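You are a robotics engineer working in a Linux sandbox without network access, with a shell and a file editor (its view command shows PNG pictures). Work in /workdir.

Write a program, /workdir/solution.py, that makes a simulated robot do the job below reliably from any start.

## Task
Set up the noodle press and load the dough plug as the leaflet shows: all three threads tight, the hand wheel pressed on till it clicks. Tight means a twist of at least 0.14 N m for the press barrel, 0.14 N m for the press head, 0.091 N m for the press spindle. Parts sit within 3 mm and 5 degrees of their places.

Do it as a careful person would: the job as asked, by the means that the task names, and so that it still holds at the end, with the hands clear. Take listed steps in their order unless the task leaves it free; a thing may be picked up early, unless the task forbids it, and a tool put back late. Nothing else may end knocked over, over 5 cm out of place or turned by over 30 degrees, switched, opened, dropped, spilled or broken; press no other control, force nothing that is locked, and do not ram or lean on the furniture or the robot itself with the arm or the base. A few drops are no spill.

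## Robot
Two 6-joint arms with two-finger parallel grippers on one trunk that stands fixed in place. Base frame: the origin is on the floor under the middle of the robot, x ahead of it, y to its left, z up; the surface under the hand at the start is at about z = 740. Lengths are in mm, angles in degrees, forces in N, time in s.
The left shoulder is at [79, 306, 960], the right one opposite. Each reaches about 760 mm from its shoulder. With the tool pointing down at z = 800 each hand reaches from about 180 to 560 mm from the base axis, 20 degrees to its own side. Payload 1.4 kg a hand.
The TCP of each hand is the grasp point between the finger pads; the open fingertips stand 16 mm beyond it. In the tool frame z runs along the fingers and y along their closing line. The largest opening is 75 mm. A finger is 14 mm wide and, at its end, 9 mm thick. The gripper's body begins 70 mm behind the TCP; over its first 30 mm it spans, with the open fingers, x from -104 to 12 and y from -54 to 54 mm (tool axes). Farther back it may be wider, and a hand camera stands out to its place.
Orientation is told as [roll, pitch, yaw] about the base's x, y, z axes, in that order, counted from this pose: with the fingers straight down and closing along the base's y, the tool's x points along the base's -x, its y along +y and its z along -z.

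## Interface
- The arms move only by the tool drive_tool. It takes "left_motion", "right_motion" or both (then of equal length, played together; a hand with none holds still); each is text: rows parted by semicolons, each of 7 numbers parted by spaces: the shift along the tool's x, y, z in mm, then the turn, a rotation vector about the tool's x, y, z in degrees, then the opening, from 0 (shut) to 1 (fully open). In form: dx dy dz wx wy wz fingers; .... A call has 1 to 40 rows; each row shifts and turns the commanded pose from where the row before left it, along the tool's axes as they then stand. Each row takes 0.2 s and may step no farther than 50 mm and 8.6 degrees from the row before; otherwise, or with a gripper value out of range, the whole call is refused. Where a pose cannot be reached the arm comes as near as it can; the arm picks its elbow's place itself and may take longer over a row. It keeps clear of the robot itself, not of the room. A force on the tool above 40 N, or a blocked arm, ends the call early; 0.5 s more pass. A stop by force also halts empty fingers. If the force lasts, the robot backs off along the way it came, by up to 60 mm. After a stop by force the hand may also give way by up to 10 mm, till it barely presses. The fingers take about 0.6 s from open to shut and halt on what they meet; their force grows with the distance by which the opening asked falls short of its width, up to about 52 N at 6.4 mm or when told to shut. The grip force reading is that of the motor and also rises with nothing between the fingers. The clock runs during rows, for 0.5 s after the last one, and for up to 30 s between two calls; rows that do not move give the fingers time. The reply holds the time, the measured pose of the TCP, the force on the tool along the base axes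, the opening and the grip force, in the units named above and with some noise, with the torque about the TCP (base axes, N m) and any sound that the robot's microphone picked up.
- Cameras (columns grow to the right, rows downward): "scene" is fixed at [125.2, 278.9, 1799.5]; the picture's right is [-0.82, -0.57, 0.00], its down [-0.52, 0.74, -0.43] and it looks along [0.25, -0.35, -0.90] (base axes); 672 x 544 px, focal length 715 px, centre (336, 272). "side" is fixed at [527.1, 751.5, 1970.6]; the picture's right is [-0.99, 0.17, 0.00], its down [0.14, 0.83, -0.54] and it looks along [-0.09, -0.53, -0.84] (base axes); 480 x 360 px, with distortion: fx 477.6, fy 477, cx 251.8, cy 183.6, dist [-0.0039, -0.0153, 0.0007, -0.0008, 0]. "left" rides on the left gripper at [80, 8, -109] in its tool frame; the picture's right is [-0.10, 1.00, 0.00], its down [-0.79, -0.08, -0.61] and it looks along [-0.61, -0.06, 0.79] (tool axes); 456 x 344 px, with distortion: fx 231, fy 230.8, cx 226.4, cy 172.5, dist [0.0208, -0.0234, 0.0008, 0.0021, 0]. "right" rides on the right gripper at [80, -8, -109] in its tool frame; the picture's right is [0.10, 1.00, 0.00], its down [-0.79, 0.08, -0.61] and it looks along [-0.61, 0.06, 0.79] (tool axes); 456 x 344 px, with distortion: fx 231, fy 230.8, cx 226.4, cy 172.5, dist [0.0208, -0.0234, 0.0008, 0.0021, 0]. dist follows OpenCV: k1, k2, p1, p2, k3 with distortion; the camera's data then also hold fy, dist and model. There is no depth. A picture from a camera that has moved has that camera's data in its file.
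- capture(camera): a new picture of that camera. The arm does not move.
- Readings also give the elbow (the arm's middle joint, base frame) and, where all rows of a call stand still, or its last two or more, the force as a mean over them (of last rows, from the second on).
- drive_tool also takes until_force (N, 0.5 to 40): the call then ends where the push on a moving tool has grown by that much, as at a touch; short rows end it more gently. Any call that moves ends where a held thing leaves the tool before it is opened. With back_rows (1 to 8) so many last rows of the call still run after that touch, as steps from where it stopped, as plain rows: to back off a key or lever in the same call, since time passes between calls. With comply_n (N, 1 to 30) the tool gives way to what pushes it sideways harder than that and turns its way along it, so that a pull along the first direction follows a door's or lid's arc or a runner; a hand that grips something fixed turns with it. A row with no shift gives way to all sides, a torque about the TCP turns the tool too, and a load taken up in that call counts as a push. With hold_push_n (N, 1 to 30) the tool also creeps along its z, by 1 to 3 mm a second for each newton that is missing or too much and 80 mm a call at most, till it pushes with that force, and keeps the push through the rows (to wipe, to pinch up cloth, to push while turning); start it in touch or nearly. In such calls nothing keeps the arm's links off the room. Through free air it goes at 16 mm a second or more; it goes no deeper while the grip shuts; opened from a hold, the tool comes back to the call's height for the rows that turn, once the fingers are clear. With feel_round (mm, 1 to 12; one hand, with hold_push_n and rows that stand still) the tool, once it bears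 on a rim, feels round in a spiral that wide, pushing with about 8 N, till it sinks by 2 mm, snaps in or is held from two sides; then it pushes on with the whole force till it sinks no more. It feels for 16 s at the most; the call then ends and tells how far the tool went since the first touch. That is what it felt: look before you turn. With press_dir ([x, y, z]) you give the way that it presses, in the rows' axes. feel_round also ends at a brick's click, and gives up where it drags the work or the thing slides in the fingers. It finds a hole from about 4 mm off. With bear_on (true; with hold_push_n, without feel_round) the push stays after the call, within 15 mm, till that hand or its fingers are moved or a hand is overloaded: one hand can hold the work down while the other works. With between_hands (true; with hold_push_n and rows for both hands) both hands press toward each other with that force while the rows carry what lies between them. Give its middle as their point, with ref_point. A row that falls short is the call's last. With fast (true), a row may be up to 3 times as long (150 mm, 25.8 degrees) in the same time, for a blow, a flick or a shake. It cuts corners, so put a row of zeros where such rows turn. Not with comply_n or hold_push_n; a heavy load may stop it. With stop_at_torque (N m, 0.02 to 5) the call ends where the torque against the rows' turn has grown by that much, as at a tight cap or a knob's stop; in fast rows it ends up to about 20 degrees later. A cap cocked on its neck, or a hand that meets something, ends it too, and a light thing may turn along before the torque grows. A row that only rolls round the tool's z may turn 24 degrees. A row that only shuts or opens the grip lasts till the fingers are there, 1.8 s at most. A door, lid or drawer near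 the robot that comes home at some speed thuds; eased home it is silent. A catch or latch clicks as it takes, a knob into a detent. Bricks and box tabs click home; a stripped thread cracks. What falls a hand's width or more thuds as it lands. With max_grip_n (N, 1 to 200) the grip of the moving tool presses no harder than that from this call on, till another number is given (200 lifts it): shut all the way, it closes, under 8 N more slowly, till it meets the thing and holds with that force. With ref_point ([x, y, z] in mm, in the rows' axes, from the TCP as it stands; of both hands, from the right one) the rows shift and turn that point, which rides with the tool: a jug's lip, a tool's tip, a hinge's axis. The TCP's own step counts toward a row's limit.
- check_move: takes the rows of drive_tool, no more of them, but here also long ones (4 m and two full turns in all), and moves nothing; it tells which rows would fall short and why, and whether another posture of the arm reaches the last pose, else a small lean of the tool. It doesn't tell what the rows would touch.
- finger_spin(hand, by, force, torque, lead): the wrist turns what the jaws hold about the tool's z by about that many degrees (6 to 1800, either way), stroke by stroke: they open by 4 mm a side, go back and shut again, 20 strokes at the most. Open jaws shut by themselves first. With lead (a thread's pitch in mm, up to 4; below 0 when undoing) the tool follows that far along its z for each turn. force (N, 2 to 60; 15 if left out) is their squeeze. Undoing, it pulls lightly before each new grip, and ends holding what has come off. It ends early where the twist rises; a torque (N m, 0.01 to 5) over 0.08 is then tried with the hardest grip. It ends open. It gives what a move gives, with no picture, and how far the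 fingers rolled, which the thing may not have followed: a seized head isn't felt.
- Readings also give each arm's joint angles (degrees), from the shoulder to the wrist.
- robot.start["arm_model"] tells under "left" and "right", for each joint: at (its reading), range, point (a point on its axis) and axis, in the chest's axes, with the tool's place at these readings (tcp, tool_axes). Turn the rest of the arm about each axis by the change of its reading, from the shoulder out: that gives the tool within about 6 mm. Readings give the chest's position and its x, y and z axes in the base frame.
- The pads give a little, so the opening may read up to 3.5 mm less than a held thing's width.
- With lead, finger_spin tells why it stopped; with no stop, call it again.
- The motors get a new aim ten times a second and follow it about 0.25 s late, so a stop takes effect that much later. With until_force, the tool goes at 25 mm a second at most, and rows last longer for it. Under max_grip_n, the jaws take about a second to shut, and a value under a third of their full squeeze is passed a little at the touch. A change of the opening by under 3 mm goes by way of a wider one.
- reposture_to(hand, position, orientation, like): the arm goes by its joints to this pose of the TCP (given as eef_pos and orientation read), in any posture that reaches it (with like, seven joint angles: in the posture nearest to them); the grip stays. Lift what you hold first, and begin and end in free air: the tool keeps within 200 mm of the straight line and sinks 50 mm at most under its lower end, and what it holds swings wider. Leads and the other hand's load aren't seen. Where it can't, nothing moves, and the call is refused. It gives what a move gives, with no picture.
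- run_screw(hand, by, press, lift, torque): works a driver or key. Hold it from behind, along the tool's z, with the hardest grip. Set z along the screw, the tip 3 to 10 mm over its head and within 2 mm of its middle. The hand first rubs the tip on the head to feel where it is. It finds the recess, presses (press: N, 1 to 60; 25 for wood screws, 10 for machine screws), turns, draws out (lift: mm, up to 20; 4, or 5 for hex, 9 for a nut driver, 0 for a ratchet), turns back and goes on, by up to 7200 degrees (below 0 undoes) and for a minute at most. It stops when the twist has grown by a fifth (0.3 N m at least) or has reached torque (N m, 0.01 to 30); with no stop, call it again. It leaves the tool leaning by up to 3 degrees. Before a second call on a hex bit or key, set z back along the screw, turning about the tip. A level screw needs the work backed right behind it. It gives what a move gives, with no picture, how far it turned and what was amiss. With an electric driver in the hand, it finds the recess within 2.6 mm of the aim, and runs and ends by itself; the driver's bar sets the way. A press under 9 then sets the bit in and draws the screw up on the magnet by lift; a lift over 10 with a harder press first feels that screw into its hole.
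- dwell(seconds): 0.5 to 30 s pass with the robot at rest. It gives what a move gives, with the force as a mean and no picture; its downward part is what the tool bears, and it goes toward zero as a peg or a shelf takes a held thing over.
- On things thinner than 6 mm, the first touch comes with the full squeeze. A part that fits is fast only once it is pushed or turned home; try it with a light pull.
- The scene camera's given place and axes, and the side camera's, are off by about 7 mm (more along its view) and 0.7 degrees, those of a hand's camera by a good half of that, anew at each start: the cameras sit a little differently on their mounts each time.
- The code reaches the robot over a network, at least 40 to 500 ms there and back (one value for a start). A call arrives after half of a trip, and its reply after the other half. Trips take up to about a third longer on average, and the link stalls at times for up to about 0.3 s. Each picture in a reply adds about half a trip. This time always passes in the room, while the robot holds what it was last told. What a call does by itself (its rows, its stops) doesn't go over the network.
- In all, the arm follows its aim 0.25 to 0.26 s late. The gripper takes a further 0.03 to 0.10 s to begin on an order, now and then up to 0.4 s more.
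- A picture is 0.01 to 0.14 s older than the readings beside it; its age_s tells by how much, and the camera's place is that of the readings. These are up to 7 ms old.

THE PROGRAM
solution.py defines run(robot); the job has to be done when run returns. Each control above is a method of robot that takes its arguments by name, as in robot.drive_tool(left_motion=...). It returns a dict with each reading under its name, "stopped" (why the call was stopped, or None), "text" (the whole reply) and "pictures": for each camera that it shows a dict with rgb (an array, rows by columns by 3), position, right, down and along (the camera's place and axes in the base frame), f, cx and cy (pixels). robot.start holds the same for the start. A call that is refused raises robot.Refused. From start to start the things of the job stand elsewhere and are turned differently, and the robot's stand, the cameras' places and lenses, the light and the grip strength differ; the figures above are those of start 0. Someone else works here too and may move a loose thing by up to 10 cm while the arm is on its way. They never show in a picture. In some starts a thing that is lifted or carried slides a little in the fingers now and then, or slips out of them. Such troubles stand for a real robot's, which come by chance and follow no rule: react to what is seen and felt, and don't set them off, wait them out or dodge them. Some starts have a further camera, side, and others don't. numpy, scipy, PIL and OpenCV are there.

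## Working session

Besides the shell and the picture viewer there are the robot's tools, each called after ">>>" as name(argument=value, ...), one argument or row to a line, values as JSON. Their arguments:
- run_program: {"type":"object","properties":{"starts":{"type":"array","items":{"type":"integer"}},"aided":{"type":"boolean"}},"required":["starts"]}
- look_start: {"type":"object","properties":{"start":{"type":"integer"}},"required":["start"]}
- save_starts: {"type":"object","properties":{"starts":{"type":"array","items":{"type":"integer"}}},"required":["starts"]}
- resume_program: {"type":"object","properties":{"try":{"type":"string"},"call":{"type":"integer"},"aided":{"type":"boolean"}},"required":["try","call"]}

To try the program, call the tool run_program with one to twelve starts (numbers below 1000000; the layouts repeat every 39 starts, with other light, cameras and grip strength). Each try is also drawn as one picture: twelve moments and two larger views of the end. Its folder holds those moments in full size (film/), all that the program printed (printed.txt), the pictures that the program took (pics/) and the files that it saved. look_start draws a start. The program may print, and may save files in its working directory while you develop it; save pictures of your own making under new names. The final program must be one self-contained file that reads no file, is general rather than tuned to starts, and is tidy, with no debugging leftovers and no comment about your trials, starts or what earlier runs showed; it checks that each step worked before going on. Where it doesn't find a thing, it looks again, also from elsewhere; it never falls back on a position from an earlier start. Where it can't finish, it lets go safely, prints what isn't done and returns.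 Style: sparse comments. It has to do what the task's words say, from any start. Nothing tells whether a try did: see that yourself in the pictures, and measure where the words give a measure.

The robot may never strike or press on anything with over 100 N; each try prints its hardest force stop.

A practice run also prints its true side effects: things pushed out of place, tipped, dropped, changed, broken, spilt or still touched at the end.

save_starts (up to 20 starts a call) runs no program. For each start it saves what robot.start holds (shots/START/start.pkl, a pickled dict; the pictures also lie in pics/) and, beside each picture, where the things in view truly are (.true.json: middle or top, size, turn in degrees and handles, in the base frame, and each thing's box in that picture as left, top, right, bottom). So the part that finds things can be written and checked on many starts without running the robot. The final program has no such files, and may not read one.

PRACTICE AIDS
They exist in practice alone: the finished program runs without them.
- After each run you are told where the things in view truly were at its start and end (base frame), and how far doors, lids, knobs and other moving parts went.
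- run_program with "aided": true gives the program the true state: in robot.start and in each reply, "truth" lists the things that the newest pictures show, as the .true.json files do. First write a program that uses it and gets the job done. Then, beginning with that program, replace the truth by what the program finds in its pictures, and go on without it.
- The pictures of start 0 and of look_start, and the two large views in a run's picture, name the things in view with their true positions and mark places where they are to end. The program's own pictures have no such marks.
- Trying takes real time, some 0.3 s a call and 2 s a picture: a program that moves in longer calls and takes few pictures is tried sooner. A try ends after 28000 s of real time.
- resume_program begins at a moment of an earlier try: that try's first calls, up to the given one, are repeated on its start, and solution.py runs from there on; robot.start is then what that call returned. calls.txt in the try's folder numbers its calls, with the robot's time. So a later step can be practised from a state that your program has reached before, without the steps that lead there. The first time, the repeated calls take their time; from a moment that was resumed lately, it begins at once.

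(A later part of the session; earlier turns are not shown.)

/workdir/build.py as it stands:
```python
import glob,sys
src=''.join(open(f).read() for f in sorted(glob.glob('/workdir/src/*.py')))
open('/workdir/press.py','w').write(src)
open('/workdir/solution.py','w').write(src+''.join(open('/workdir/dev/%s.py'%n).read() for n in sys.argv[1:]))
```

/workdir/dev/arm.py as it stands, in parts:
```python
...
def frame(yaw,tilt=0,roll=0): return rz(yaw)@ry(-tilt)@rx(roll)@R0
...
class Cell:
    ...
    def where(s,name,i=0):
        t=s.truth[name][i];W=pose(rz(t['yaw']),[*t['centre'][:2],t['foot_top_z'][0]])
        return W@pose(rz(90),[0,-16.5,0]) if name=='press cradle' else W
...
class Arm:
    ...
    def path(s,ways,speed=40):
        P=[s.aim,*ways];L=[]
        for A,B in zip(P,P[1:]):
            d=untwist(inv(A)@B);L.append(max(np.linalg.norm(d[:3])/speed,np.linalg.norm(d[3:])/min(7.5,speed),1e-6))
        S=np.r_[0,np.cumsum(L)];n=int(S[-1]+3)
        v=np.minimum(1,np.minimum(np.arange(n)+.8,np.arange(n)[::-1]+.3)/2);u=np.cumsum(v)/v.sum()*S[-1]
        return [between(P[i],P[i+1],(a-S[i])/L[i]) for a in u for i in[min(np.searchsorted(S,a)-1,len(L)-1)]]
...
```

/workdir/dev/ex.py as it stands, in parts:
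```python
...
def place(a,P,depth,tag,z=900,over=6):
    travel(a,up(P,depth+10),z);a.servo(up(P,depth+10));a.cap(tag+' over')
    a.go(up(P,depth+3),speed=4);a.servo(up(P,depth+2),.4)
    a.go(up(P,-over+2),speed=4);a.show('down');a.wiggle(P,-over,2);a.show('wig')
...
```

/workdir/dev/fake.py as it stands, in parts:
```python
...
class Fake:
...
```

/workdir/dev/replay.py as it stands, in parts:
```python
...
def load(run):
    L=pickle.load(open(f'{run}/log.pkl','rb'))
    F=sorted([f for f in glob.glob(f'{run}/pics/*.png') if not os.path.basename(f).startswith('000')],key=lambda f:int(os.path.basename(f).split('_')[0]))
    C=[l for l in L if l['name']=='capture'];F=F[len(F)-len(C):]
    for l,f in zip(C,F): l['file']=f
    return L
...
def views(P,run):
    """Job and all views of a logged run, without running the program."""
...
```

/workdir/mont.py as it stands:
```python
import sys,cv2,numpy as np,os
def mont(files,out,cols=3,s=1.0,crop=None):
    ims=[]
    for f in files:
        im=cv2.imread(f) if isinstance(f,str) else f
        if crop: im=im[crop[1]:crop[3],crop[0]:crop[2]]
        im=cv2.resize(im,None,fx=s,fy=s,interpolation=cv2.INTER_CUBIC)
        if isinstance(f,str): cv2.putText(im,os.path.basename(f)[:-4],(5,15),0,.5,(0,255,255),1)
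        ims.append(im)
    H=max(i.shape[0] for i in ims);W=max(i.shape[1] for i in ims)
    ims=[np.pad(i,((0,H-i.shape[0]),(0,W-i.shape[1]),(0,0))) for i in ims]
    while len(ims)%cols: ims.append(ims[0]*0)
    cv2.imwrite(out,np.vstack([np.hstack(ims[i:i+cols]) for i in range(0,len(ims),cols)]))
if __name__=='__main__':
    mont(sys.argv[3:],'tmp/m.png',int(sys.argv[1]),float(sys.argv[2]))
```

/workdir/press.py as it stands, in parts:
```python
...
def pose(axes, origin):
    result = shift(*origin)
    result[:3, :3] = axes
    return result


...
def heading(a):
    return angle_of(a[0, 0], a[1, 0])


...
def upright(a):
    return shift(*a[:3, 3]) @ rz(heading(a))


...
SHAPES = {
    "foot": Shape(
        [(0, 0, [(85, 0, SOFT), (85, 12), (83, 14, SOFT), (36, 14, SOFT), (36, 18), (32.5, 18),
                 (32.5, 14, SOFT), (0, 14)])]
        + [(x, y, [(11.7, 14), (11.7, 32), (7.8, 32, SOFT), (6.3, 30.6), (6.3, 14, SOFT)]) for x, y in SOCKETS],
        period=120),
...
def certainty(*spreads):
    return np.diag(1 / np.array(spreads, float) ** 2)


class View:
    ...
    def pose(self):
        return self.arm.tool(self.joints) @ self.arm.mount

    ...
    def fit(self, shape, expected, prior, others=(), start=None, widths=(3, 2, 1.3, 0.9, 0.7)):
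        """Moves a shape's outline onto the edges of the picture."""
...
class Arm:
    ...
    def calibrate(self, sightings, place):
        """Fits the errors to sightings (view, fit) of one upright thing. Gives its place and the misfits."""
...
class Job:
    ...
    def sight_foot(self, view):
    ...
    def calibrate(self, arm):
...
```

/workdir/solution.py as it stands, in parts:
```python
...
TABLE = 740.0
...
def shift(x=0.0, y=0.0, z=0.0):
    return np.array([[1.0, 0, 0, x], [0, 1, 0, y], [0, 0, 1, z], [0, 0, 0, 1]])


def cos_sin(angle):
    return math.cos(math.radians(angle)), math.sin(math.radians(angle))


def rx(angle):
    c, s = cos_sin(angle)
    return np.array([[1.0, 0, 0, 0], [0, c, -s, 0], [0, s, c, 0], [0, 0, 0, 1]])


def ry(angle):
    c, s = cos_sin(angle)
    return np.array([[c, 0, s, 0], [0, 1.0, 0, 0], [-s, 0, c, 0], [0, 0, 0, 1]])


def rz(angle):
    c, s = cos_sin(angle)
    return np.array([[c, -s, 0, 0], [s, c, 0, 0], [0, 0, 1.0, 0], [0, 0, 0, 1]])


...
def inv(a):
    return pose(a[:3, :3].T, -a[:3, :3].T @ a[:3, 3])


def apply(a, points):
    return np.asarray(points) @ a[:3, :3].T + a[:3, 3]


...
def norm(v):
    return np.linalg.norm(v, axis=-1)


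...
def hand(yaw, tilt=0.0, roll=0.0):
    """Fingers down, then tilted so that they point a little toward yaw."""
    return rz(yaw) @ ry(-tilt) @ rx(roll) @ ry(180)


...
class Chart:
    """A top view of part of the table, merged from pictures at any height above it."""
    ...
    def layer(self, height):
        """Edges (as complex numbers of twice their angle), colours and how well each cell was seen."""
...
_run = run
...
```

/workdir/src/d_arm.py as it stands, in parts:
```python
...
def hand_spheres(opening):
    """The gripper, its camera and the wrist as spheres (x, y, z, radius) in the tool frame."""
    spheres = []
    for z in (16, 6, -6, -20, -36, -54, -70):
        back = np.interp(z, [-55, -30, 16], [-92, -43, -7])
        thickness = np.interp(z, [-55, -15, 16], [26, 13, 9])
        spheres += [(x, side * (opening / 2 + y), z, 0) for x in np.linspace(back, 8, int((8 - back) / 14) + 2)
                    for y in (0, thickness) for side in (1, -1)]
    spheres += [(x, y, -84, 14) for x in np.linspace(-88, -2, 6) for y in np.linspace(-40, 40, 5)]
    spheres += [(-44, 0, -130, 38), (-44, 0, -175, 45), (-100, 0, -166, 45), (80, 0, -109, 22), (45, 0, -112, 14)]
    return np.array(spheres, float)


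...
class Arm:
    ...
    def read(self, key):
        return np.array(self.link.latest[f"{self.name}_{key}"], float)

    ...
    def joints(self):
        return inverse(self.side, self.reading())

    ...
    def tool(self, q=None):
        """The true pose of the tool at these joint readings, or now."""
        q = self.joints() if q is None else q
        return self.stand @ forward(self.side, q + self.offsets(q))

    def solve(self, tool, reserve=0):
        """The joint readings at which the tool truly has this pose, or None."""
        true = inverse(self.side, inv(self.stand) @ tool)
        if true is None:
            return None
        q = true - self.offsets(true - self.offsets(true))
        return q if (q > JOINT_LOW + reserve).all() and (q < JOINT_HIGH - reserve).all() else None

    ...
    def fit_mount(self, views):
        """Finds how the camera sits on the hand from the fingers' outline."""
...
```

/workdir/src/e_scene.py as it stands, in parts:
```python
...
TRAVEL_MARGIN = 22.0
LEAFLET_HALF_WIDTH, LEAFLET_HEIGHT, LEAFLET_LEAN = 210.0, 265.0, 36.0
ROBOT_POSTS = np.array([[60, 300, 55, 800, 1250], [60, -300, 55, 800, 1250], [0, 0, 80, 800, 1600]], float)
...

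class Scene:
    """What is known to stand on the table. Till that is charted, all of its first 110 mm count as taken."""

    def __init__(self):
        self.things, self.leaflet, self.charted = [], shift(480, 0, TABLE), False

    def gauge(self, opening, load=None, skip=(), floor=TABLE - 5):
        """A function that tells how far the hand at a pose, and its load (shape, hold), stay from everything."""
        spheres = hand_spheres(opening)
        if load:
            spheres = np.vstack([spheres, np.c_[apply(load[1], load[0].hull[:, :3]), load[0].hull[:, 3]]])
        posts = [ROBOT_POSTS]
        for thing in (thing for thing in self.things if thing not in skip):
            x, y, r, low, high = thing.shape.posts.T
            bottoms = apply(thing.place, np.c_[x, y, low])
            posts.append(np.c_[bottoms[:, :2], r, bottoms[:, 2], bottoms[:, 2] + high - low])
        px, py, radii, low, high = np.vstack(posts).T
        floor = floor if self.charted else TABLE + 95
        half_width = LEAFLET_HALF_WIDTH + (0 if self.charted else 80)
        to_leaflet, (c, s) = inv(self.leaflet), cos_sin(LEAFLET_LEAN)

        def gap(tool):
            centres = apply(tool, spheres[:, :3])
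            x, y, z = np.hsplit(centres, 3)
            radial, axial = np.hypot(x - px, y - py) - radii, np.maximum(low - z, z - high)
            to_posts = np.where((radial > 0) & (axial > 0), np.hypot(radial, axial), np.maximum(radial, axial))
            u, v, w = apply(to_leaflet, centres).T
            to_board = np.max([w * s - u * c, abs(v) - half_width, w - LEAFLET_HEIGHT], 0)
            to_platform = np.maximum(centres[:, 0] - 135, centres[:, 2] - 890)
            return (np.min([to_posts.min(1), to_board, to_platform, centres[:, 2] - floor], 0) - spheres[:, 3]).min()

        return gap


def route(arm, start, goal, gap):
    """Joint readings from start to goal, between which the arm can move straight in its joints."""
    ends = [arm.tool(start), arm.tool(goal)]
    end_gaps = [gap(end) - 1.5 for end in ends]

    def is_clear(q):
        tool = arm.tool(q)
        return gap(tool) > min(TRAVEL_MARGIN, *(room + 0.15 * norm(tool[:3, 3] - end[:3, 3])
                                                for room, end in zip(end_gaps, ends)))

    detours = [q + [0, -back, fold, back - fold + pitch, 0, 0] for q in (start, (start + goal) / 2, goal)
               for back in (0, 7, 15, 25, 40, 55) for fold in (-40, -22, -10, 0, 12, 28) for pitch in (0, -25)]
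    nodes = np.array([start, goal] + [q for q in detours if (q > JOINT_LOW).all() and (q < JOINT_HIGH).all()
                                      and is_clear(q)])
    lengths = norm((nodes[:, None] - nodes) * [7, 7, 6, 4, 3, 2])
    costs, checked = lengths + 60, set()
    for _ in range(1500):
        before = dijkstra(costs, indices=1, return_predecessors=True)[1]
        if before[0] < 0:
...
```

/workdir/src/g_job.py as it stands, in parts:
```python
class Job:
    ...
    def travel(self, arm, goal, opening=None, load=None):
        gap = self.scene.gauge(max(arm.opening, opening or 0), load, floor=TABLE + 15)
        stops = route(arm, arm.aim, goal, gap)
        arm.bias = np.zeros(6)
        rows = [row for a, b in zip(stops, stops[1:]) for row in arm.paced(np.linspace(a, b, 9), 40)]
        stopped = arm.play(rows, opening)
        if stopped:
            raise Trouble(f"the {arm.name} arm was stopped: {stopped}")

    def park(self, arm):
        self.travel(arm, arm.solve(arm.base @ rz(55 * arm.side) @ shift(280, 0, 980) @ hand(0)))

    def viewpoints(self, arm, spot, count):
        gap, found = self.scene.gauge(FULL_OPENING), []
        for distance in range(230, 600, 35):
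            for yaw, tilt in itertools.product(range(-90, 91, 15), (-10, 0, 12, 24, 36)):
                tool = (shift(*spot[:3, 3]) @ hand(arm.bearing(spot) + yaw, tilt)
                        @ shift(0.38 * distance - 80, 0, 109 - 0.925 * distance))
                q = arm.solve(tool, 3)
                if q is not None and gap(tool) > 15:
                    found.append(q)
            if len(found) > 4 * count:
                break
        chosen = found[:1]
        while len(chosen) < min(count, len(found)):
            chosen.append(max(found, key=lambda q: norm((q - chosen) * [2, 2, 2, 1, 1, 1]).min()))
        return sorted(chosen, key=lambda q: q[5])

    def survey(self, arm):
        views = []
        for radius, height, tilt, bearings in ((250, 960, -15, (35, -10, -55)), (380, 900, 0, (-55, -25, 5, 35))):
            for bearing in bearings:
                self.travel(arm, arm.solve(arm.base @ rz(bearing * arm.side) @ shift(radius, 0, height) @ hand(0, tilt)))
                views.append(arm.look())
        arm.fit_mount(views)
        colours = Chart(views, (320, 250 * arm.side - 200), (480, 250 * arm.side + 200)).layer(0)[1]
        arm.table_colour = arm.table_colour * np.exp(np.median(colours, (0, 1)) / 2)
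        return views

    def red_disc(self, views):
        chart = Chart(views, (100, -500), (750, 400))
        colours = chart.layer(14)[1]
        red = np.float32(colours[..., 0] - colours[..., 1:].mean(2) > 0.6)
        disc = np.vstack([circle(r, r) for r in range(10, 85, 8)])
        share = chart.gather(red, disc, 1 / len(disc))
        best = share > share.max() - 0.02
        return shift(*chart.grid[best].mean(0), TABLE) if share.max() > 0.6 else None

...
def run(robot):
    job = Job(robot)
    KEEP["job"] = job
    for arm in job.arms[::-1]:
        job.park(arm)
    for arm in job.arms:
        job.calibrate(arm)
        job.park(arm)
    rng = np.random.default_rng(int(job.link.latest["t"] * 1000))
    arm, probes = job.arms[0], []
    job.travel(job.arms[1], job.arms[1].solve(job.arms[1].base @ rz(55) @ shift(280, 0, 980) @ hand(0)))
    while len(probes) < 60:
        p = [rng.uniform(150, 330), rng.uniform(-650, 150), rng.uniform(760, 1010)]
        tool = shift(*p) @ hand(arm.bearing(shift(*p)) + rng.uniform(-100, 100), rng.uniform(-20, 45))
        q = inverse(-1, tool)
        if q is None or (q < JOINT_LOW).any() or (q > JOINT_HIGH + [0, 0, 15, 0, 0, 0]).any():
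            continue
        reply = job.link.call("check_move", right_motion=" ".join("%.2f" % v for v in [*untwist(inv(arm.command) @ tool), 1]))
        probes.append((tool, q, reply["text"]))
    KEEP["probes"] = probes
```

View /workdir/tmp/m.png

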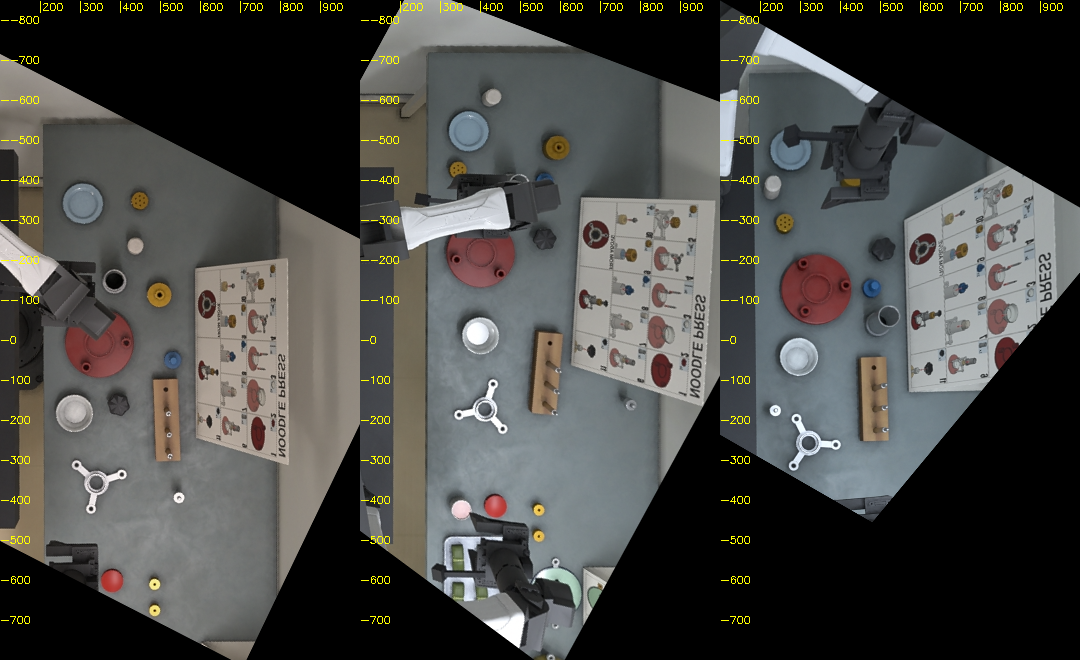

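```bash
cd /workdir; python - <<'E'
import re
def sub(f,a,b):
    s=open(f).read();assert a in s,(f,a);open(f,'w').write(s.replace(a,b))
sub('src/d_arm.py','''    spheres += [(-44, 0, -130, 38), (-44, 0, -175, 45), (-100, 0, -166, 45), (80, 0, -109, 22), (45, 0, -112, 14)]
    return np.array(spheres, float)
''','''    spheres += [(-44, 0, -130, 38), (-44, 0, -175, 45), (80, 0, -109, 22), (45, 0, -112, 14)]
    return np.array(spheres, float)


def forearm_spheres(side, q):
    """The wrist's motor and the forearm as spheres in the tool frame."""
    wrist = shift(-44, 0, -166.05) @ rz(side * q[5]) @ rx(side * (q[4] - 90))
    forearm = wrist @ shift(z=-74.25) @ ry(-q[3])
    centres = [apply(wrist, [[-62, 0, 0], [-50, 0, -50]]), apply(forearm, [[0, 0, -z] for z in (0, 60, 120, 180)])]
    return np.c_[np.vstack(centres), np.full(6, 42)]
''')
sub('src/d_arm.py','The gripper, its camera and the wrist as','The gripper and its camera as')
s=open('src/e_scene.py').read()
a=s.index('class Scene:');b=s.index('    detours =')
s=s[:a]+'''class Scene:
    """What is known to stand on the table. Till that is charted, all of its first 110 mm count as taken."""

    def __init__(self):
        self.things, self.leaflet, self.charted = [], shift(480, 0, TABLE), False
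        self.low_walls, self.high_walls = np.array([-np.inf, -545.0]), np.array([700.0, 545.0])

    def make_room(self, place):
        """There may be a wall a hand's width beyond any part."""
        self.low_walls = np.minimum(self.low_walls, place[:2, 3] - 92)
        self.high_walls = np.maximum(self.high_walls, place[:2, 3] + 92)

    def gauge(self, arm, opening, load=None, skip=(), floor=TABLE - 5):
        """A function of the joints that tells how far the arm and its load (shape, hold) stay from everything."""
        rigid = hand_spheres(opening)
        if load:
            rigid = np.vstack([rigid, np.c_[apply(load[1], load[0].hull[:, :3]), load[0].hull[:, 3]]])
        posts = [ROBOT_POSTS]
        for thing in (thing for thing in self.things if thing not in skip):
            x, y, r, low, high = thing.shape.posts.T
            bottoms = apply(thing.place, np.c_[x, y, low])
            posts.append(np.c_[bottoms[:, :2], r, bottoms[:, 2], bottoms[:, 2] + high - low])
        px, py, radii, low, high = np.vstack(posts).T
        floor, half_width = (floor, LEAFLET_HALF_WIDTH) if self.charted else (TABLE + 95, np.inf)
        to_leaflet, (c, s) = inv(self.leaflet), cos_sin(LEAFLET_LEAN)

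        def gap(q):
            spheres = np.vstack([rigid, forearm_spheres(arm.side, q)])
            centres = apply(arm.tool(q), spheres[:, :3])
            x, y, z = np.hsplit(centres, 3)
            radial, axial = np.hypot(x - px, y - py) - radii, np.maximum(low - z, z - high)
            to_posts = np.where((radial > 0) & (axial > 0), np.hypot(radial, axial), np.maximum(radial, axial))
            to_posts[len(rigid):, :len(ROBOT_POSTS)] = np.inf
            u, v, w = apply(to_leaflet, centres).T
            to_board = np.max([w * s - u * c, abs(v) - half_width, w - LEAFLET_HEIGHT], 0)
            to_platform = np.maximum(centres[:, 0] - 135, centres[:, 2] - 890)
            to_walls = np.minimum(centres[:, :2] - self.low_walls, self.high_walls - centres[:, :2]).min(1)
            nearest = np.min([to_posts.min(1), to_board, to_platform, to_walls, centres[:, 2] - floor], 0)
            return (nearest - spheres[:, 3]).min()

        return gap


def route(arm, start, goal, gap):
    """Joint readings from start to goal, between which the arm can move straight in its joints."""
    ends = [(arm.tool(q)[:3, 3], gap(q) - 1.5) for q in (start, goal)]

    def is_clear(q):
        here = arm.tool(q)[:3, 3]
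        return gap(q) > min(TRAVEL_MARGIN, *(room + 0.15 * norm(here - end) for end, room in ends))

'''+s[b:]
open('src/e_scene.py','w').write(s)
f='src/g_job.py'
sub(f,'gauge(max','gauge(arm, max');sub(f,'gauge(FULL','gauge(arm, FULL');sub(f,'gap(tool) > 15','gap(q) > 20')
sub(f,'rz(55 * arm.side) @ shift(280, 0, 980)','rz(28 * arm.side) @ shift(215, 0, 1000)')
sub(f,'(35, -10, -55)','(24, -15, -55)');sub(f,'(-55, -25, 5, 35)','(-55, -30, -5, 18)')
sub(f,'colours[..., 1:].mean(2) > 0.6','colours[..., 1] > 0.35')
sub(f,'    job.travel(job.arms[1], job.arms[1].solve(job.arms[1].base @ rz(55) @ shift(280, 0, 980) @ hand(0)))\n','')
E
python build.py hook; cat > tmp/t.py <<'E'
import sys,time,glob;sys.path[:0]=['/workdir','/workdir/dev']
import solution as P,fake,numpy as np,replay
for s in(0,8,15,19,21,25,31,36):
    job,V=replay.views(P,f'runs/021_start{s}');a=job.arms[0];a.fit_mount(V)
    colours=P.Chart(V,(320,-450),(480,-50)).layer(0)[1];a.table_colour=np.exp(np.median(colours,(0,1))/2)
    print(s,job.red_disc(V)[:2,3],[f and round(f.quality,2) for f in map(job.sight_foot,V)])
t0=P.Job.travel
def tr(s,arm,goal,**k): G.append(s.scene.gauge(arm,75)(goal));t0(s,arm,goal,**k)
P.Job.travel=tr
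for spot in((270,-226),(523,49)):
    P.Job.red_disc=lambda s,v:P.shift(*spot,740);G=[]
    f=fake.Fake(P,3);t=time.time();P._run(f);print(spot,f.r['t'],f.n,time.time()-t,np.round(G))
E
python tmp/t.py
```

```text
0 [450.  -91.6] [None, None, np.float64(0.82), np.float64(0.84), np.float64(0.82), None, None]
8 [ 486.71 -180.59] [np.float64(0.86), None, np.float64(0.85), None, np.float64(0.86), np.float64(0.85), None]
15 [431.69 -42.76] [None, None, None, np.float64(0.87), np.float64(0.87), None, None]
19 [ 318.5 -136.5] [None, np.float64(0.88), np.float64(0.89), None, None, None, None]
21 [ 382.92 -116.76] [None, None, np.float64(0.83), None, np.float64(0.85), None, None]
25 [ 399.84 -236.65] [None, None, np.float64(0.84), None, np.float64(0.83), None, None]
31 [ 399. -165.] [None, None, np.float64(0.81), None, np.float64(0.83), None, None]
36 [286.2 -96.1] [None, np.float64(0.8), np.float64(0.77), None, None, None, None]
(270, -226) 88.00000000000041 36 2.864161729812622 [ 45.  45.  42. 108.  53.  49.  49.  49.  39.  27.  58.  27.  37.  26.  60.  37.  26.  45.  45.  42. 108.  53.  49.  49.  49.  39.  27.  59.  27.  22.  49.  77.  35.  41.  21.  45.]
(523, 49) 83.60000000000038 36 2.8096320629119873 [ 45.  45.  42. 108.  53.  49.  49.  49.  39.  28.  45.  40.  74.  27.  40.  27.  22.  40.  45.  42. 108.  53.  49.  49.  49.  39.  22.  27.  22.  45.  27.  22.  22.  45.  22.  45.]
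```

>>> run_program(
  starts=[5],
  aided=true,
)

```text
start 5: the program ran to its end; ended at 120 s after 128 calls; force stops 0; side effects: none; picture: runs/022_start5/film.png
truly, at the start (base frame, mm): press foot middle [354.0, 15.0, 756.0], turned -91.0 degrees; noodle dish middle [293.0, 185.0, 754.0], turned -109.0 degrees; press leg middle [521.0, 278.0, 790.0], turned -92.0 degrees; press leg middle [520.0, 228.0, 790.0], turned -92.0 degrees; press leg middle [518.0, 178.0, 790.0], turned -92.0 degrees; press cradle middle [334.0, 350.0, 748.0], turned 132.0 degrees; noodle die middle [454.0, -335.0, 749.0], turned 26.0 degrees; dough plug middle [443.0, -223.0, 760.0], turned -62.0 degrees; piston middle [535.0, 57.0, 755.0], turned 0.0 degrees; press barrel middle [391.0, -137.0, 778.0], turned -8.0 degrees; press head middle [501.0, -103.0, 757.0], turned -67.0 degrees; press spindle middle [546.0, 387.0, 767.0], turned 59.0 degrees; hand wheel middle [401.0, 166.0, 753.0], turned 164.0 degrees; chilli paste pot middle [294.0, 605.0, 753.0], turned -90.0 degrees; pot cap middle [384.0, 605.0, 745.0], turned -90.0 degrees; dough saucer middle [314.0, -330.0, 747.0], turned -90.0 degrees
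truly, at the end (base frame, mm): press foot middle [354.0, 15.0, 756.0], turned -91.0 degrees; noodle dish middle [293.0, 185.0, 754.0], turned -109.0 degrees; press leg middle [521.0, 278.0, 790.0], turned -92.0 degrees; press leg middle [520.0, 228.0, 790.0], turned -92.0 degrees; press leg middle [518.0, 178.0, 790.0], turned -92.0 degrees; press cradle middle [334.0, 350.0, 748.0], turned 132.0 degrees; noodle die middle [454.0, -335.0, 749.0], turned 26.0 degrees; dough plug middle [443.0, -223.0, 760.0], turned -62.0 degrees; piston middle [535.0, 57.0, 755.0], turned 0.0 degrees; press barrel middle [391.0, -137.0, 778.0], turned -8.0 degrees; press head middle [501.0, -103.0, 757.0], turned -67.0 degrees; press spindle middle [546.0, 387.0, 767.0], turned 59.0 degrees; hand wheel middle [401.0, 166.0, 753.0], turned 164.0 degrees; dough saucer middle [314.0, -330.0, 747.0], turned -90.0 degrees; chilli paste pot middle [294.0, 605.0, 753.0], turned -90.0 degrees; pot cap middle [384.0, 605.0, 745.0], turned -90.0 degrees
cpu 5 calls 129
```

>>> run_program(
  starts=[17,25,26,70,86,114],
  aided=true,
)

```text
start 17: the program ran to its end; ended at 106 s after 128 calls; force stops 0; side effects: none; picture: runs/023_start17/film.png
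truly, at the start (base frame, mm): press foot middle [328.0, -32.0, 756.0], turned -85.0 degrees; noodle dish middle [390.0, 176.0, 754.0], turned -1.0 degrees; press leg middle [528.0, 347.0, 790.0], turned -86.0 degrees; press leg middle [531.0, 297.0, 790.0], turned -86.0 degrees; press leg middle [534.0, 247.0, 790.0], turned -86.0 degrees; press cradle middle [348.0, 389.0, 748.0], turned 42.0 degrees; noodle die middle [360.0, -243.0, 749.0], turned -17.0 degrees; dough plug middle [439.0, -503.0, 760.0], turned 91.0 degrees; piston middle [449.0, -345.0, 755.0], turned -143.0 degrees; press barrel middle [447.0, -204.0, 778.0], turned 78.0 degrees; press head middle [512.0, -111.0, 757.0], turned 175.0 degrees; press spindle middle [528.0, 10.0, 767.0], turned -13.0 degrees; hand wheel middle [555.0, -323.0, 753.0], turned -112.0 degrees; chilli paste pot middle [294.0, 555.0, 753.0], turned -90.0 degrees; pot cap middle [384.0, 555.0, 745.0], turned -90.0 degrees; thumb nut middle [489.0, 560.0, 748.0], turned -90.0 degrees
truly, at the end (base frame, mm): press foot middle [328.0, -32.0, 756.0], turned -85.0 degrees; noodle dish middle [390.0, 176.0, 754.0], turned -1.0 degrees; press leg middle [528.0, 347.0, 790.0], turned -86.0 degrees; press leg middle [531.0, 297.0, 790.0], turned -86.0 degrees; press leg middle [534.0, 247.0, 790.0], turned -86.0 degrees; press cradle middle [348.0, 389.0, 748.0], turned 42.0 degrees; noodle die middle [360.0, -243.0, 749.0], turned -17.0 degrees; dough plug middle [439.0, -503.0, 760.0], turned 91.0 degrees; piston middle [449.0, -345.0, 755.0], turned -143.0 degrees; press barrel middle [447.0, -204.0, 778.0], turned 78.0 degrees; press head middle [512.0, -111.0, 757.0], turned 175.0 degrees; press spindle middle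 [528.0, 10.0, 767.0], turned -13.0 degrees; hand wheel middle [555.0, -323.0, 753.0], turned -112.0 degrees; dough saucer middle [314.0, -380.0, 747.0], turned -90.0 degrees; chilli paste pot middle [294.0, 555.0, 753.0], turned -90.0 degrees; pot cap middle [384.0, 555.0, 745.0], turned -90.0 degrees
cpu 5 calls 129

start 25: the program ran to its end; ended at 19 s after 16 calls; force stops 0; side effects: none; picture: runs/023_start25/film.png
truly, at the start (base frame, mm): press foot middle [394.0, -226.0, 756.0], turned 78.0 degrees; noodle dish middle [389.0, -25.0, 754.0], turned 163.0 degrees; press leg middle [549.0, 143.0, 790.0], turned -85.0 degrees; press leg middle [553.0, 93.0, 790.0], turned -85.0 degrees; press leg middle [557.0, 43.0, 790.0], turned -85.0 degrees; press cradle middle [391.0, 167.0, 748.0], turned 78.0 degrees; noodle die middle [336.0, -433.0, 749.0], turned -153.0 degrees; dough plug middle [417.0, -612.0, 760.0], turned 137.0 degrees; piston middle [553.0, -405.0, 755.0], turned -171.0 degrees; press barrel middle [466.0, -395.0, 778.0], turned 142.0 degrees; press head middle [580.0, -488.0, 757.0], turned 67.0 degrees; press spindle middle [752.0, 139.0, 767.0], turned -99.0 degrees; hand wheel middle [550.0, -263.0, 753.0], turned -157.0 degrees; chilli paste pot middle [344.0, 405.0, 753.0], turned -90.0 degrees; pot cap middle [434.0, 405.0, 745.0], turned -90.0 degrees; steamed leaf parcel middle [339.0, 533.0, 753.0], turned -93.0 degrees
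truly, at the end (base frame, mm): press foot middle [394.0, -226.0, 756.0], turned 78.0 degrees; noodle dish middle [389.0, -25.0, 754.0], turned 163.0 degrees; press leg middle [549.0, 143.0, 790.0], turned -85.0 degrees; press leg middle [553.0, 93.0, 790.0], turned -85.0 degrees; press leg middle [557.0, 43.0, 790.0], turned -85.0 degrees; press cradle middle [391.0, 167.0, 748.0], turned 78.0 degrees; noodle die middle [336.0, -433.0, 749.0], turned -153.0 degrees; dough plug middle [417.0, -612.0, 760.0], turned 137.0 degrees; piston middle [553.0, -405.0, 755.0], turned -171.0 degrees; press barrel middle [466.0, -395.0, 778.0], turned 142.0 degrees; press head middle [580.0, -488.0, 757.0], turned 67.0 degrees; press spindle middle [752.0, 139.0, 767.0], turned -99.0 degrees; hand wheel middle [550.0, -263.0, 753.0], turned -157.0 degrees; dough saucer middle [364.0, -530.0, 747.0], turned -90.0 degrees; chilli paste pot middle [344.0, 405.0, 753.0], turned -90.0 degrees; steamed leaf parcel middle [339.0, 533.0, 753.0], turned -93.0 degrees
Traceback (most recent call last):
  File "solution.py", line 804, in run
    try: _run(L)
         ~~~~^^^
  File "solution.py", line 772, in run
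    job.calibrate(arm)
    ~~~~~~~~~~~~~^^^^^
  File "solution.py", line 760, in calibrate
    for q in self.viewpoints(arm, spot, 9):
             ~~~~~~~~~~~~~~~^^^^^^^^^^^^^^
  File "solution.py", line 716, in viewpoints
    tool = (shift(*spot[:3, 3]) @ hand(arm.bearing(spot) + yaw, tilt)
                   ~~~~^^^^^^^
TypeError: 'NoneType' object is not subscriptable

cpu 1 calls 17

start 26: the program ran to its end; ended at 101 s after 128 calls; force stops 0; side effects: none; picture: runs/023_start26/film.png
truly, at the start (base frame, mm): press foot middle [284.0, -39.0, 756.0], turned -92.0 degrees; noodle dish middle [315.0, 148.0, 754.0], turned 85.0 degrees; press leg middle [461.0, 327.0, 790.0], turned -102.0 degrees; press leg middle [450.0, 279.0, 790.0], turned -102.0 degrees; press leg middle [440.0, 230.0, 790.0], turned -102.0 degrees; press cradle middle [283.0, 334.0, 748.0], turned -159.0 degrees; noodle die middle [223.0, -213.0, 749.0], turned 139.0 degrees; dough plug middle [278.0, -543.0, 760.0], turned -80.0 degrees; piston middle [194.0, -323.0, 755.0], turned 153.0 degrees; press barrel middle [313.0, -255.0, 778.0], turned -47.0 degrees; press head middle [517.0, -385.0, 757.0], turned -14.0 degrees; press spindle middle [421.0, -19.0, 767.0], turned -49.0 degrees; hand wheel middle [380.0, -385.0, 753.0], turned 59.0 degrees; chilli paste pot middle [244.0, 505.0, 753.0], turned -90.0 degrees; pot cap middle [334.0, 505.0, 745.0], turned -90.0 degrees; dough saucer middle [264.0, -430.0, 747.0], turned -90.0 degrees
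truly, at the end (base frame, mm): press foot middle [284.0, -39.0, 756.0], turned -92.0 degrees; noodle dish middle [315.0, 148.0, 754.0], turned 85.0 degrees; press leg middle [461.0, 327.0, 790.0], turned -102.0 degrees; press leg middle [450.0, 279.0, 790.0], turned -102.0 degrees; press leg middle [440.0, 230.0, 790.0], turned -102.0 degrees; press cradle middle [283.0, 334.0, 748.0], turned -159.0 degrees; noodle die middle [223.0, -213.0, 749.0], turned 139.0 degrees; dough plug middle [278.0, -543.0, 760.0], turned -80.0 degrees; piston middle [194.0, -323.0, 755.0], turned 153.0 degrees; press barrel middle [313.0, -255.0, 778.0], turned -47.0 degrees; press head middle [517.0, -385.0, 757.0], turned -14.0 degrees; press spindle middle [421.0, -19.0, 767.0], turned -49.0 degrees; hand wheel middle [380.0, -385.0, 753.0], turned 59.0 degrees; dough saucer middle [264.0, -430.0, 747.0], turned -90.0 degrees; chilli paste pot middle [244.0, 505.0, 753.0], turned -90.0 degrees; pot cap middle [334.0, 505.0, 745.0], turned -90.0 degrees
cpu 5 calls 129

start 70: the program ran to its end; ended at 119 s after 128 calls; force stops 0; side effects: none; picture: runs/023_start70/film.png
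truly, at the start (base frame, mm): press foot middle [403.0, -166.0, 756.0], turned -94.0 degrees; noodle dish middle [357.0, 0.0, 754.0], turned 67.0 degrees; press leg middle [563.0, 121.0, 790.0], turned -103.0 degrees; press leg middle [552.0, 72.0, 790.0], turned -103.0 degrees; press leg middle [541.0, 23.0, 790.0], turned -103.0 degrees; press cradle middle [400.0, 172.0, 748.0], turned 91.0 degrees; noodle die middle [540.0, -325.0, 749.0], turned -169.0 degrees; dough plug middle [518.0, -610.0, 760.0], turned -58.0 degrees; piston middle [549.0, -243.0, 755.0], turned -119.0 degrees; press barrel middle [497.0, -512.0, 778.0], turned -51.0 degrees; press head middle [431.0, -400.0, 757.0], turned 51.0 degrees; press spindle middle [734.0, 124.0, 767.0], turned 84.0 degrees; hand wheel middle [600.0, -432.0, 753.0], turned 171.0 degrees; chilli paste pot middle [344.0, 405.0, 753.0], turned -90.0 degrees; pot cap middle [434.0, 405.0, 745.0], turned -90.0 degrees; steamed leaf parcel middle [339.0, 533.0, 753.0], turned -93.0 degrees
truly, at the end (base frame, mm): press foot middle [403.0, -166.0, 756.0], turned -94.0 degrees; noodle dish middle [357.0, 0.0, 754.0], turned 67.0 degrees; press leg middle [563.0, 121.0, 790.0], turned -103.0 degrees; press leg middle [552.0, 72.0, 790.0], turned -103.0 degrees; press leg middle [541.0, 23.0, 790.0], turned -103.0 degrees; press cradle middle [400.0, 172.0, 748.0], turned 91.0 degrees; noodle die middle [540.0, -325.0, 749.0], turned -169.0 degrees; dough plug middle [518.0, -610.0, 760.0], turned -58.0 degrees; piston middle [549.0, -243.0, 755.0], turned -119.0 degrees; press barrel middle [497.0, -512.0, 778.0], turned -51.0 degrees; press head middle [431.0, -400.0, 757.0], turned 51.0 degrees; press spindle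 middle [734.0, 124.0, 767.0], turned 84.0 degrees; hand wheel middle [600.0, -432.0, 753.0], turned 171.0 degrees; chilli paste pot middle [344.0, 405.0, 753.0], turned -90.0 degrees; dough saucer middle [364.0, -530.0, 747.0], turned -90.0 degrees; pot cap middle [434.0, 405.0, 745.0], turned -90.0 degrees
cpu 5 calls 129

start 86: the program ran to its end; ended at 69 s after 49 calls; force stops 0; side effects: none; picture: runs/023_start86/film.png
truly, at the start (base frame, mm): press foot middle [483.0, -173.0, 756.0], turned -110.0 degrees; noodle dish middle [342.0, 1.0, 754.0], turned -85.0 degrees; press leg middle [543.0, 157.0, 790.0], turned -91.0 degrees; press leg middle [542.0, 107.0, 790.0], turned -91.0 degrees; press leg middle [541.0, 57.0, 790.0], turned -91.0 degrees; press cradle middle [410.0, 201.0, 748.0], turned -101.0 degrees; noodle die middle [482.0, -499.0, 749.0], turned 173.0 degrees; dough plug middle [312.0, -285.0, 760.0], turned -82.0 degrees; piston middle [303.0, -409.0, 755.0], turned 61.0 degrees; press barrel middle [386.0, -344.0, 778.0], turned 81.0 degrees; press head middle [650.0, -445.0, 757.0], turned 72.0 degrees; press spindle middle [670.0, 130.0, 767.0], turned 70.0 degrees; hand wheel middle [428.0, -427.0, 753.0], turned 76.0 degrees; chilli paste pot middle [344.0, 405.0, 753.0], turned -90.0 degrees; pot cap middle [434.0, 405.0, 745.0], turned -90.0 degrees; steamed leaf parcel middle [339.0, 533.0, 753.0], turned -93.0 degrees
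truly, at the end (base frame, mm): press foot middle [483.0, -173.0, 756.0], turned -110.0 degrees; noodle dish middle [342.0, 1.0, 754.0], turned -85.0 degrees; press leg middle [543.0, 157.0, 790.0], turned -91.0 degrees; press leg middle [542.0, 107.0, 790.0], turned -91.0 degrees; press leg middle [541.0, 57.0, 790.0], turned -91.0 degrees; press cradle middle [410.0, 201.0, 748.0], turned -101.0 degrees; noodle die middle [482.0, -499.0, 749.0], turned 173.0 degrees; dough plug middle [312.0, -285.0, 760.0], turned -82.0 degrees; piston middle [303.0, -409.0, 755.0], turned 61.0 degrees; press barrel middle [386.0, -344.0, 778.0], turned 81.0 degrees; press head middle [650.0, -445.0, 757.0], turned 72.0 degrees; press spindle middle [670.0, 130.0, 767.0], turned 70.0 degrees; hand wheel middle [428.0, -427.0, 753.0], turned 76.0 degrees; pot cap middle [434.0, 405.0, 745.0], turned -90.0 degrees; chilli paste pot middle [344.0, 405.0, 753.0], turned -90.0 degrees; steamed leaf parcel middle [399.0, 533.0, 753.0], turned -86.0 degrees
Traceback (most recent call last):
  File "solution.py", line 804, in run
    try: _run(L)
         ~~~~^^^
  File "solution.py", line 772, in run
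    job.calibrate(arm)
    ~~~~~~~~~~~~~^^^^^
  File "solution.py", line 760, in calibrate
    for q in self.viewpoints(arm, spot, 9):
             ~~~~~~~~~~~~~~~^^^^^^^^^^^^^^
  File "solution.py", line 716, in viewpoints
    tool = (shift(*spot[:3, 3]) @ hand(arm.bearing(spot) + yaw, tilt)
                   ~~~~^^^^^^^
TypeError: 'NoneType' object is not subscriptable

cpu 4 calls 50

start 114: the program ran to its end; ended at 98 s after 128 calls; force stops 0; side effects: none; picture: runs/023_start114/film.png
truly, at the start (base frame, mm): press foot middle [296.0, -84.0, 756.0], turned -86.0 degrees; noodle dish middle [310.0, 92.0, 754.0], turned -165.0 degrees; press leg middle [461.0, 300.0, 790.0], turned -94.0 degrees; press leg middle [458.0, 250.0, 790.0], turned -94.0 degrees; press leg middle [454.0, 200.0, 790.0], turned -94.0 degrees; press cradle middle [268.0, 275.0, 748.0], turned 68.0 degrees; noodle die middle [488.0, -104.0, 749.0], turned -34.0 degrees; dough plug middle [360.0, -355.0, 760.0], turned -68.0 degrees; piston middle [263.0, -238.0, 755.0], turned -106.0 degrees; press barrel middle [454.0, -228.0, 778.0], turned 9.0 degrees; press head middle [356.0, -238.0, 757.0], turned -29.0 degrees; press spindle middle [478.0, 4.0, 767.0], turned -104.0 degrees; hand wheel middle [252.0, -319.0, 753.0], turned -147.0 degrees; chilli paste pot middle [244.0, 505.0, 753.0], turned -90.0 degrees; pot cap middle [334.0, 505.0, 745.0], turned -90.0 degrees; thumb nut middle [439.0, 510.0, 748.0], turned -90.0 degrees
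truly, at the end (base frame, mm): press foot middle [296.0, -84.0, 756.0], turned -86.0 degrees; noodle dish middle [310.0, 92.0, 754.0], turned -165.0 degrees; press leg middle [461.0, 300.0, 790.0], turned -94.0 degrees; press leg middle [458.0, 250.0, 790.0], turned -94.0 degrees; press leg middle [454.0, 200.0, 790.0], turned -94.0 degrees; press cradle middle [268.0, 275.0, 748.0], turned 68.0 degrees; noodle die middle [488.0, -104.0, 749.0], turned -34.0 degrees; dough plug middle [360.0, -355.0, 760.0], turned -68.0 degrees; piston middle [263.0, -238.0, 755.0], turned -106.0 degrees; press barrel middle [454.0, -228.0, 778.0], turned 9.0 degrees; press head middle [356.0, -238.0, 757.0], turned -29.0 degrees; press spindle middle [478.0, 4.0, 767.0], turned -104.0 degrees; hand wheel middle [252.0, -319.0, 753.0], turned -147.0 degrees; dough saucer middle [264.0, -430.0, 747.0], turned -90.0 degrees; chilli paste pot middle [244.0, 505.0, 753.0], turned -90.0 degrees; pot cap middle [334.0, 505.0, 745.0], turned -90.0 degrees
cpu 5 calls 129
```

```bash
cd /workdir; cat > tmp/t.py <<'E'
import sys,time,glob;sys.path[:0]=['/workdir','/workdir/dev']
import press as P,numpy as np,replay,cv2
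from mont import mont
ims=[]
for s,k in((25,0),(86,1)):
    job,V=replay.views(P,f'runs/023_start{s}');a=job.arms[k];V=[v for v in V if v.arm is a][:7];a.fit_mount(V)
    colours=P.Chart(V,(320,250*a.side-200),(480,250*a.side+200)).layer(0)[1];a.table_colour=np.exp(np.median(colours,(0,1))/2);print(a.table_colour)
    ims+=[v.rgb[::-1,::-1,::-1].copy() for v in V]
    c=P.Chart(V,(100,-500),(750,400)).layer(14)[1];ims.append(cv2.resize(np.uint8(np.clip(np.exp(c)*100,0,255))[:,:,::-1].transpose(1,0,2)[::-1,::-1].copy(),(456,344)))
mont(ims,'tmp/m.png',4,.6)
E
python tmp/t.py
```

```text
[211.85818685 192.26504567 191.93929217]
[213.65429199 214.65124614 212.33877426]
```

View /workdir/tmp/m.png

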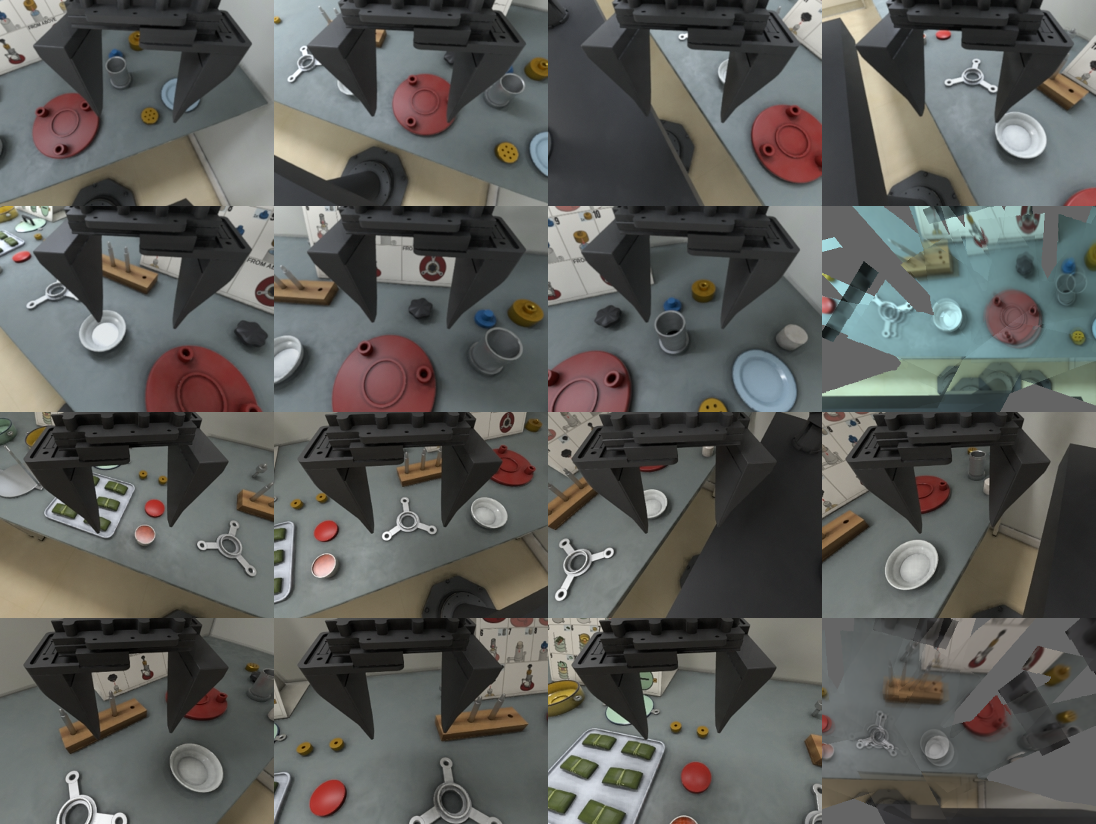

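```bash
cd /workdir; cat > tmp/cal.py <<'E'
import sys,time,glob,pickle;sys.path[:0]=['/workdir','/workdir/dev']
import press as P,numpy as np,replay,cv2
np.set_printoptions(suppress=True,precision=2,linewidth=200)
RUNS=['runs/022_start5']+[f'runs/023_start{s}' for s in(17,26,70,114)]
def truthof(V):
    T={}
    for v in V:
        for t in v.truth or []: T[t['name'],tuple(np.round(np.array(t['centre'])/8))]=t
    return list(T.values())
if __name__=='__main__':
  for run in RUNS:
    job,V=replay.views(P,run);f=[t for t in truthof(V) if t['name']=='press foot'][0];out={}
    for a in job.arms:
        W=[v for v in V if v.arm is a];a.fit_mount(W[:7]);t=time.time()
        S=[(v,job.sight_foot(v)) for v in W];S=[(v,g) for v,g in S if g and g.quality>.65]
        pl=P.upright(S[-1][0].pose@S[-1][1].pose);pl[2,3]=740
        for v,g in S: g.pose=min((g.pose@P.rz(k) for k in(0,120,240)),key=lambda T:abs(P.heading(P.inv(pl)@v.pose@T)));k=None
        S=[(v,v.fit(P.SHAPES['foot'],g.pose,P.certainty(15,15,15,4,4,30),widths=(1.3,.9,.7))) for v,g in S]
        pl,sc=a.calibrate(S,pl)
        print(run[5:],a.name,len(S),'%.1fs'%(time.time()-t),'chi',np.round(sc).astype(int),pl[:2,3]-f['centre'][:2],round((P.heading(pl)-f['yaw']-90+60)%120-60,1),a.errors[:6])
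        out[a.name]=(a.finger_mount,a.errors,pl)
    pickle.dump(out,open(run+'/cal.pkl','wb'))
  ims=[]
  for v in(V[3],V[20]):
    im=(255*(v.rgb[:,:,::-1]/255)**.6).astype(np.uint8).copy();cv2.drawContours(im,cv2.findContours(v.mask,1,1)[0],-1,(0,255,0));ims.append(im)
  cv2.imwrite('tmp/m.png',np.hstack(ims))
  import collections,re
  pr=[p for r in RUNS for p in pickle.load(open(r+'/keep.pkl','rb'))['probes']]
  print(collections.Counter(re.sub(r'[-\d.]+','#',t)[:170] for _,_,t in pr))
E
python tmp/cal.py
```

```text
022_start5 right 11 6.8s chi [10 77 10  3 90  3  3 14  6  3  2] [-12.25   1.91] -0.3 [-0.    0.84  0.69  1.8   0.05 -2.19]
022_start5 left 11 6.3s chi [  2   1  10   2   3   2   8   2   4   4 178] [-15.06  -1.94] -1.0 [-0.02  0.36  1.1   1.23 -1.11 -1.53]
023_start17 right 11 6.1s chi [ 2  7 16  3  1  2  6  7  2  3  2] [ 2.83 -2.53] -0.1 [-0.01  0.56  0.56 -1.61  0.88 -0.77]
023_start17 left 13 7.0s chi [  9   1   8   7   8   3   4   4   3   2   3   3 239] [-8.29 -3.86] -0.1 [-0.04  0.96  0.44  0.12 -1.41 -0.49]
023_start26 right 13 7.0s chi [ 14  42   3   9   7   4   1   4 287   7   2   1   2] [-9.4  -3.19] -0.4 [-0.    0.57  0.17  1.66  0.91 -0.31]
023_start26 left 13 7.1s chi [3 4 2 8 5 3 3 3 2 4 4 6 1] [-7.94  5.41] 0.7 [ 0.04  1.   -0.03  2.44  2.56 -2.9 ]
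023_start70 right 14 7.5s chi [  2  79   1   2   4   4 245   1 183   4   4   2   1   2] [ 0.7  -2.13] -0.5 [-0.01  1.1  -0.14 -0.68  0.95  0.59]
023_start70 left 12 6.3s chi [128   2  20  12   3   3   2   2   3   3  29 226] [-2.71  1.3 ] 0.1 [ 0.02  1.01  0.64 -0.13  1.23  2.2 ]
023_start114 right 10 6.1s chi [  2  25   1   5   3 252   1   3   2   3] [13.11 -3.51] -0.4 [ 0.01 -0.15  0.45 -3.81  1.53  1.64]
023_start114 left 12 7.3s chi [7 6 3 6 2 3 2 6 2 2 5 1] [ 0.19 -0.14] -0.2 [-0.03  0.88 -0.07 -1.2  -0.92 -3.65]
Counter({'every row is in reach': 250, "right hand would fall short: row # (row #: the arm would meet the robot's body; short by # mm and # degrees; no clear posture reaches the last pose from here; it does wit": 22, "right hand would fall short: row # (row #: the arm would meet the robot's body; short by # mm and # degrees; no clear posture reaches the last pose from here)": 21, 'right hand would fall short: row # (row #: joint # at its end (# is at the shoulder); short by # mm and # degrees; another posture of the arm reaches the last pose)': 5, "right hand would fall short: row # (row #: the arm would meet the robot's body; short by # mm and # degrees; another posture of the arm reaches the last pose)": 1, 'right hand would fall short: row # (row #: joint # at its end (# is at the shoulder); short by # mm and # degrees; no clear posture reaches the last pose from here)': 1})
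```

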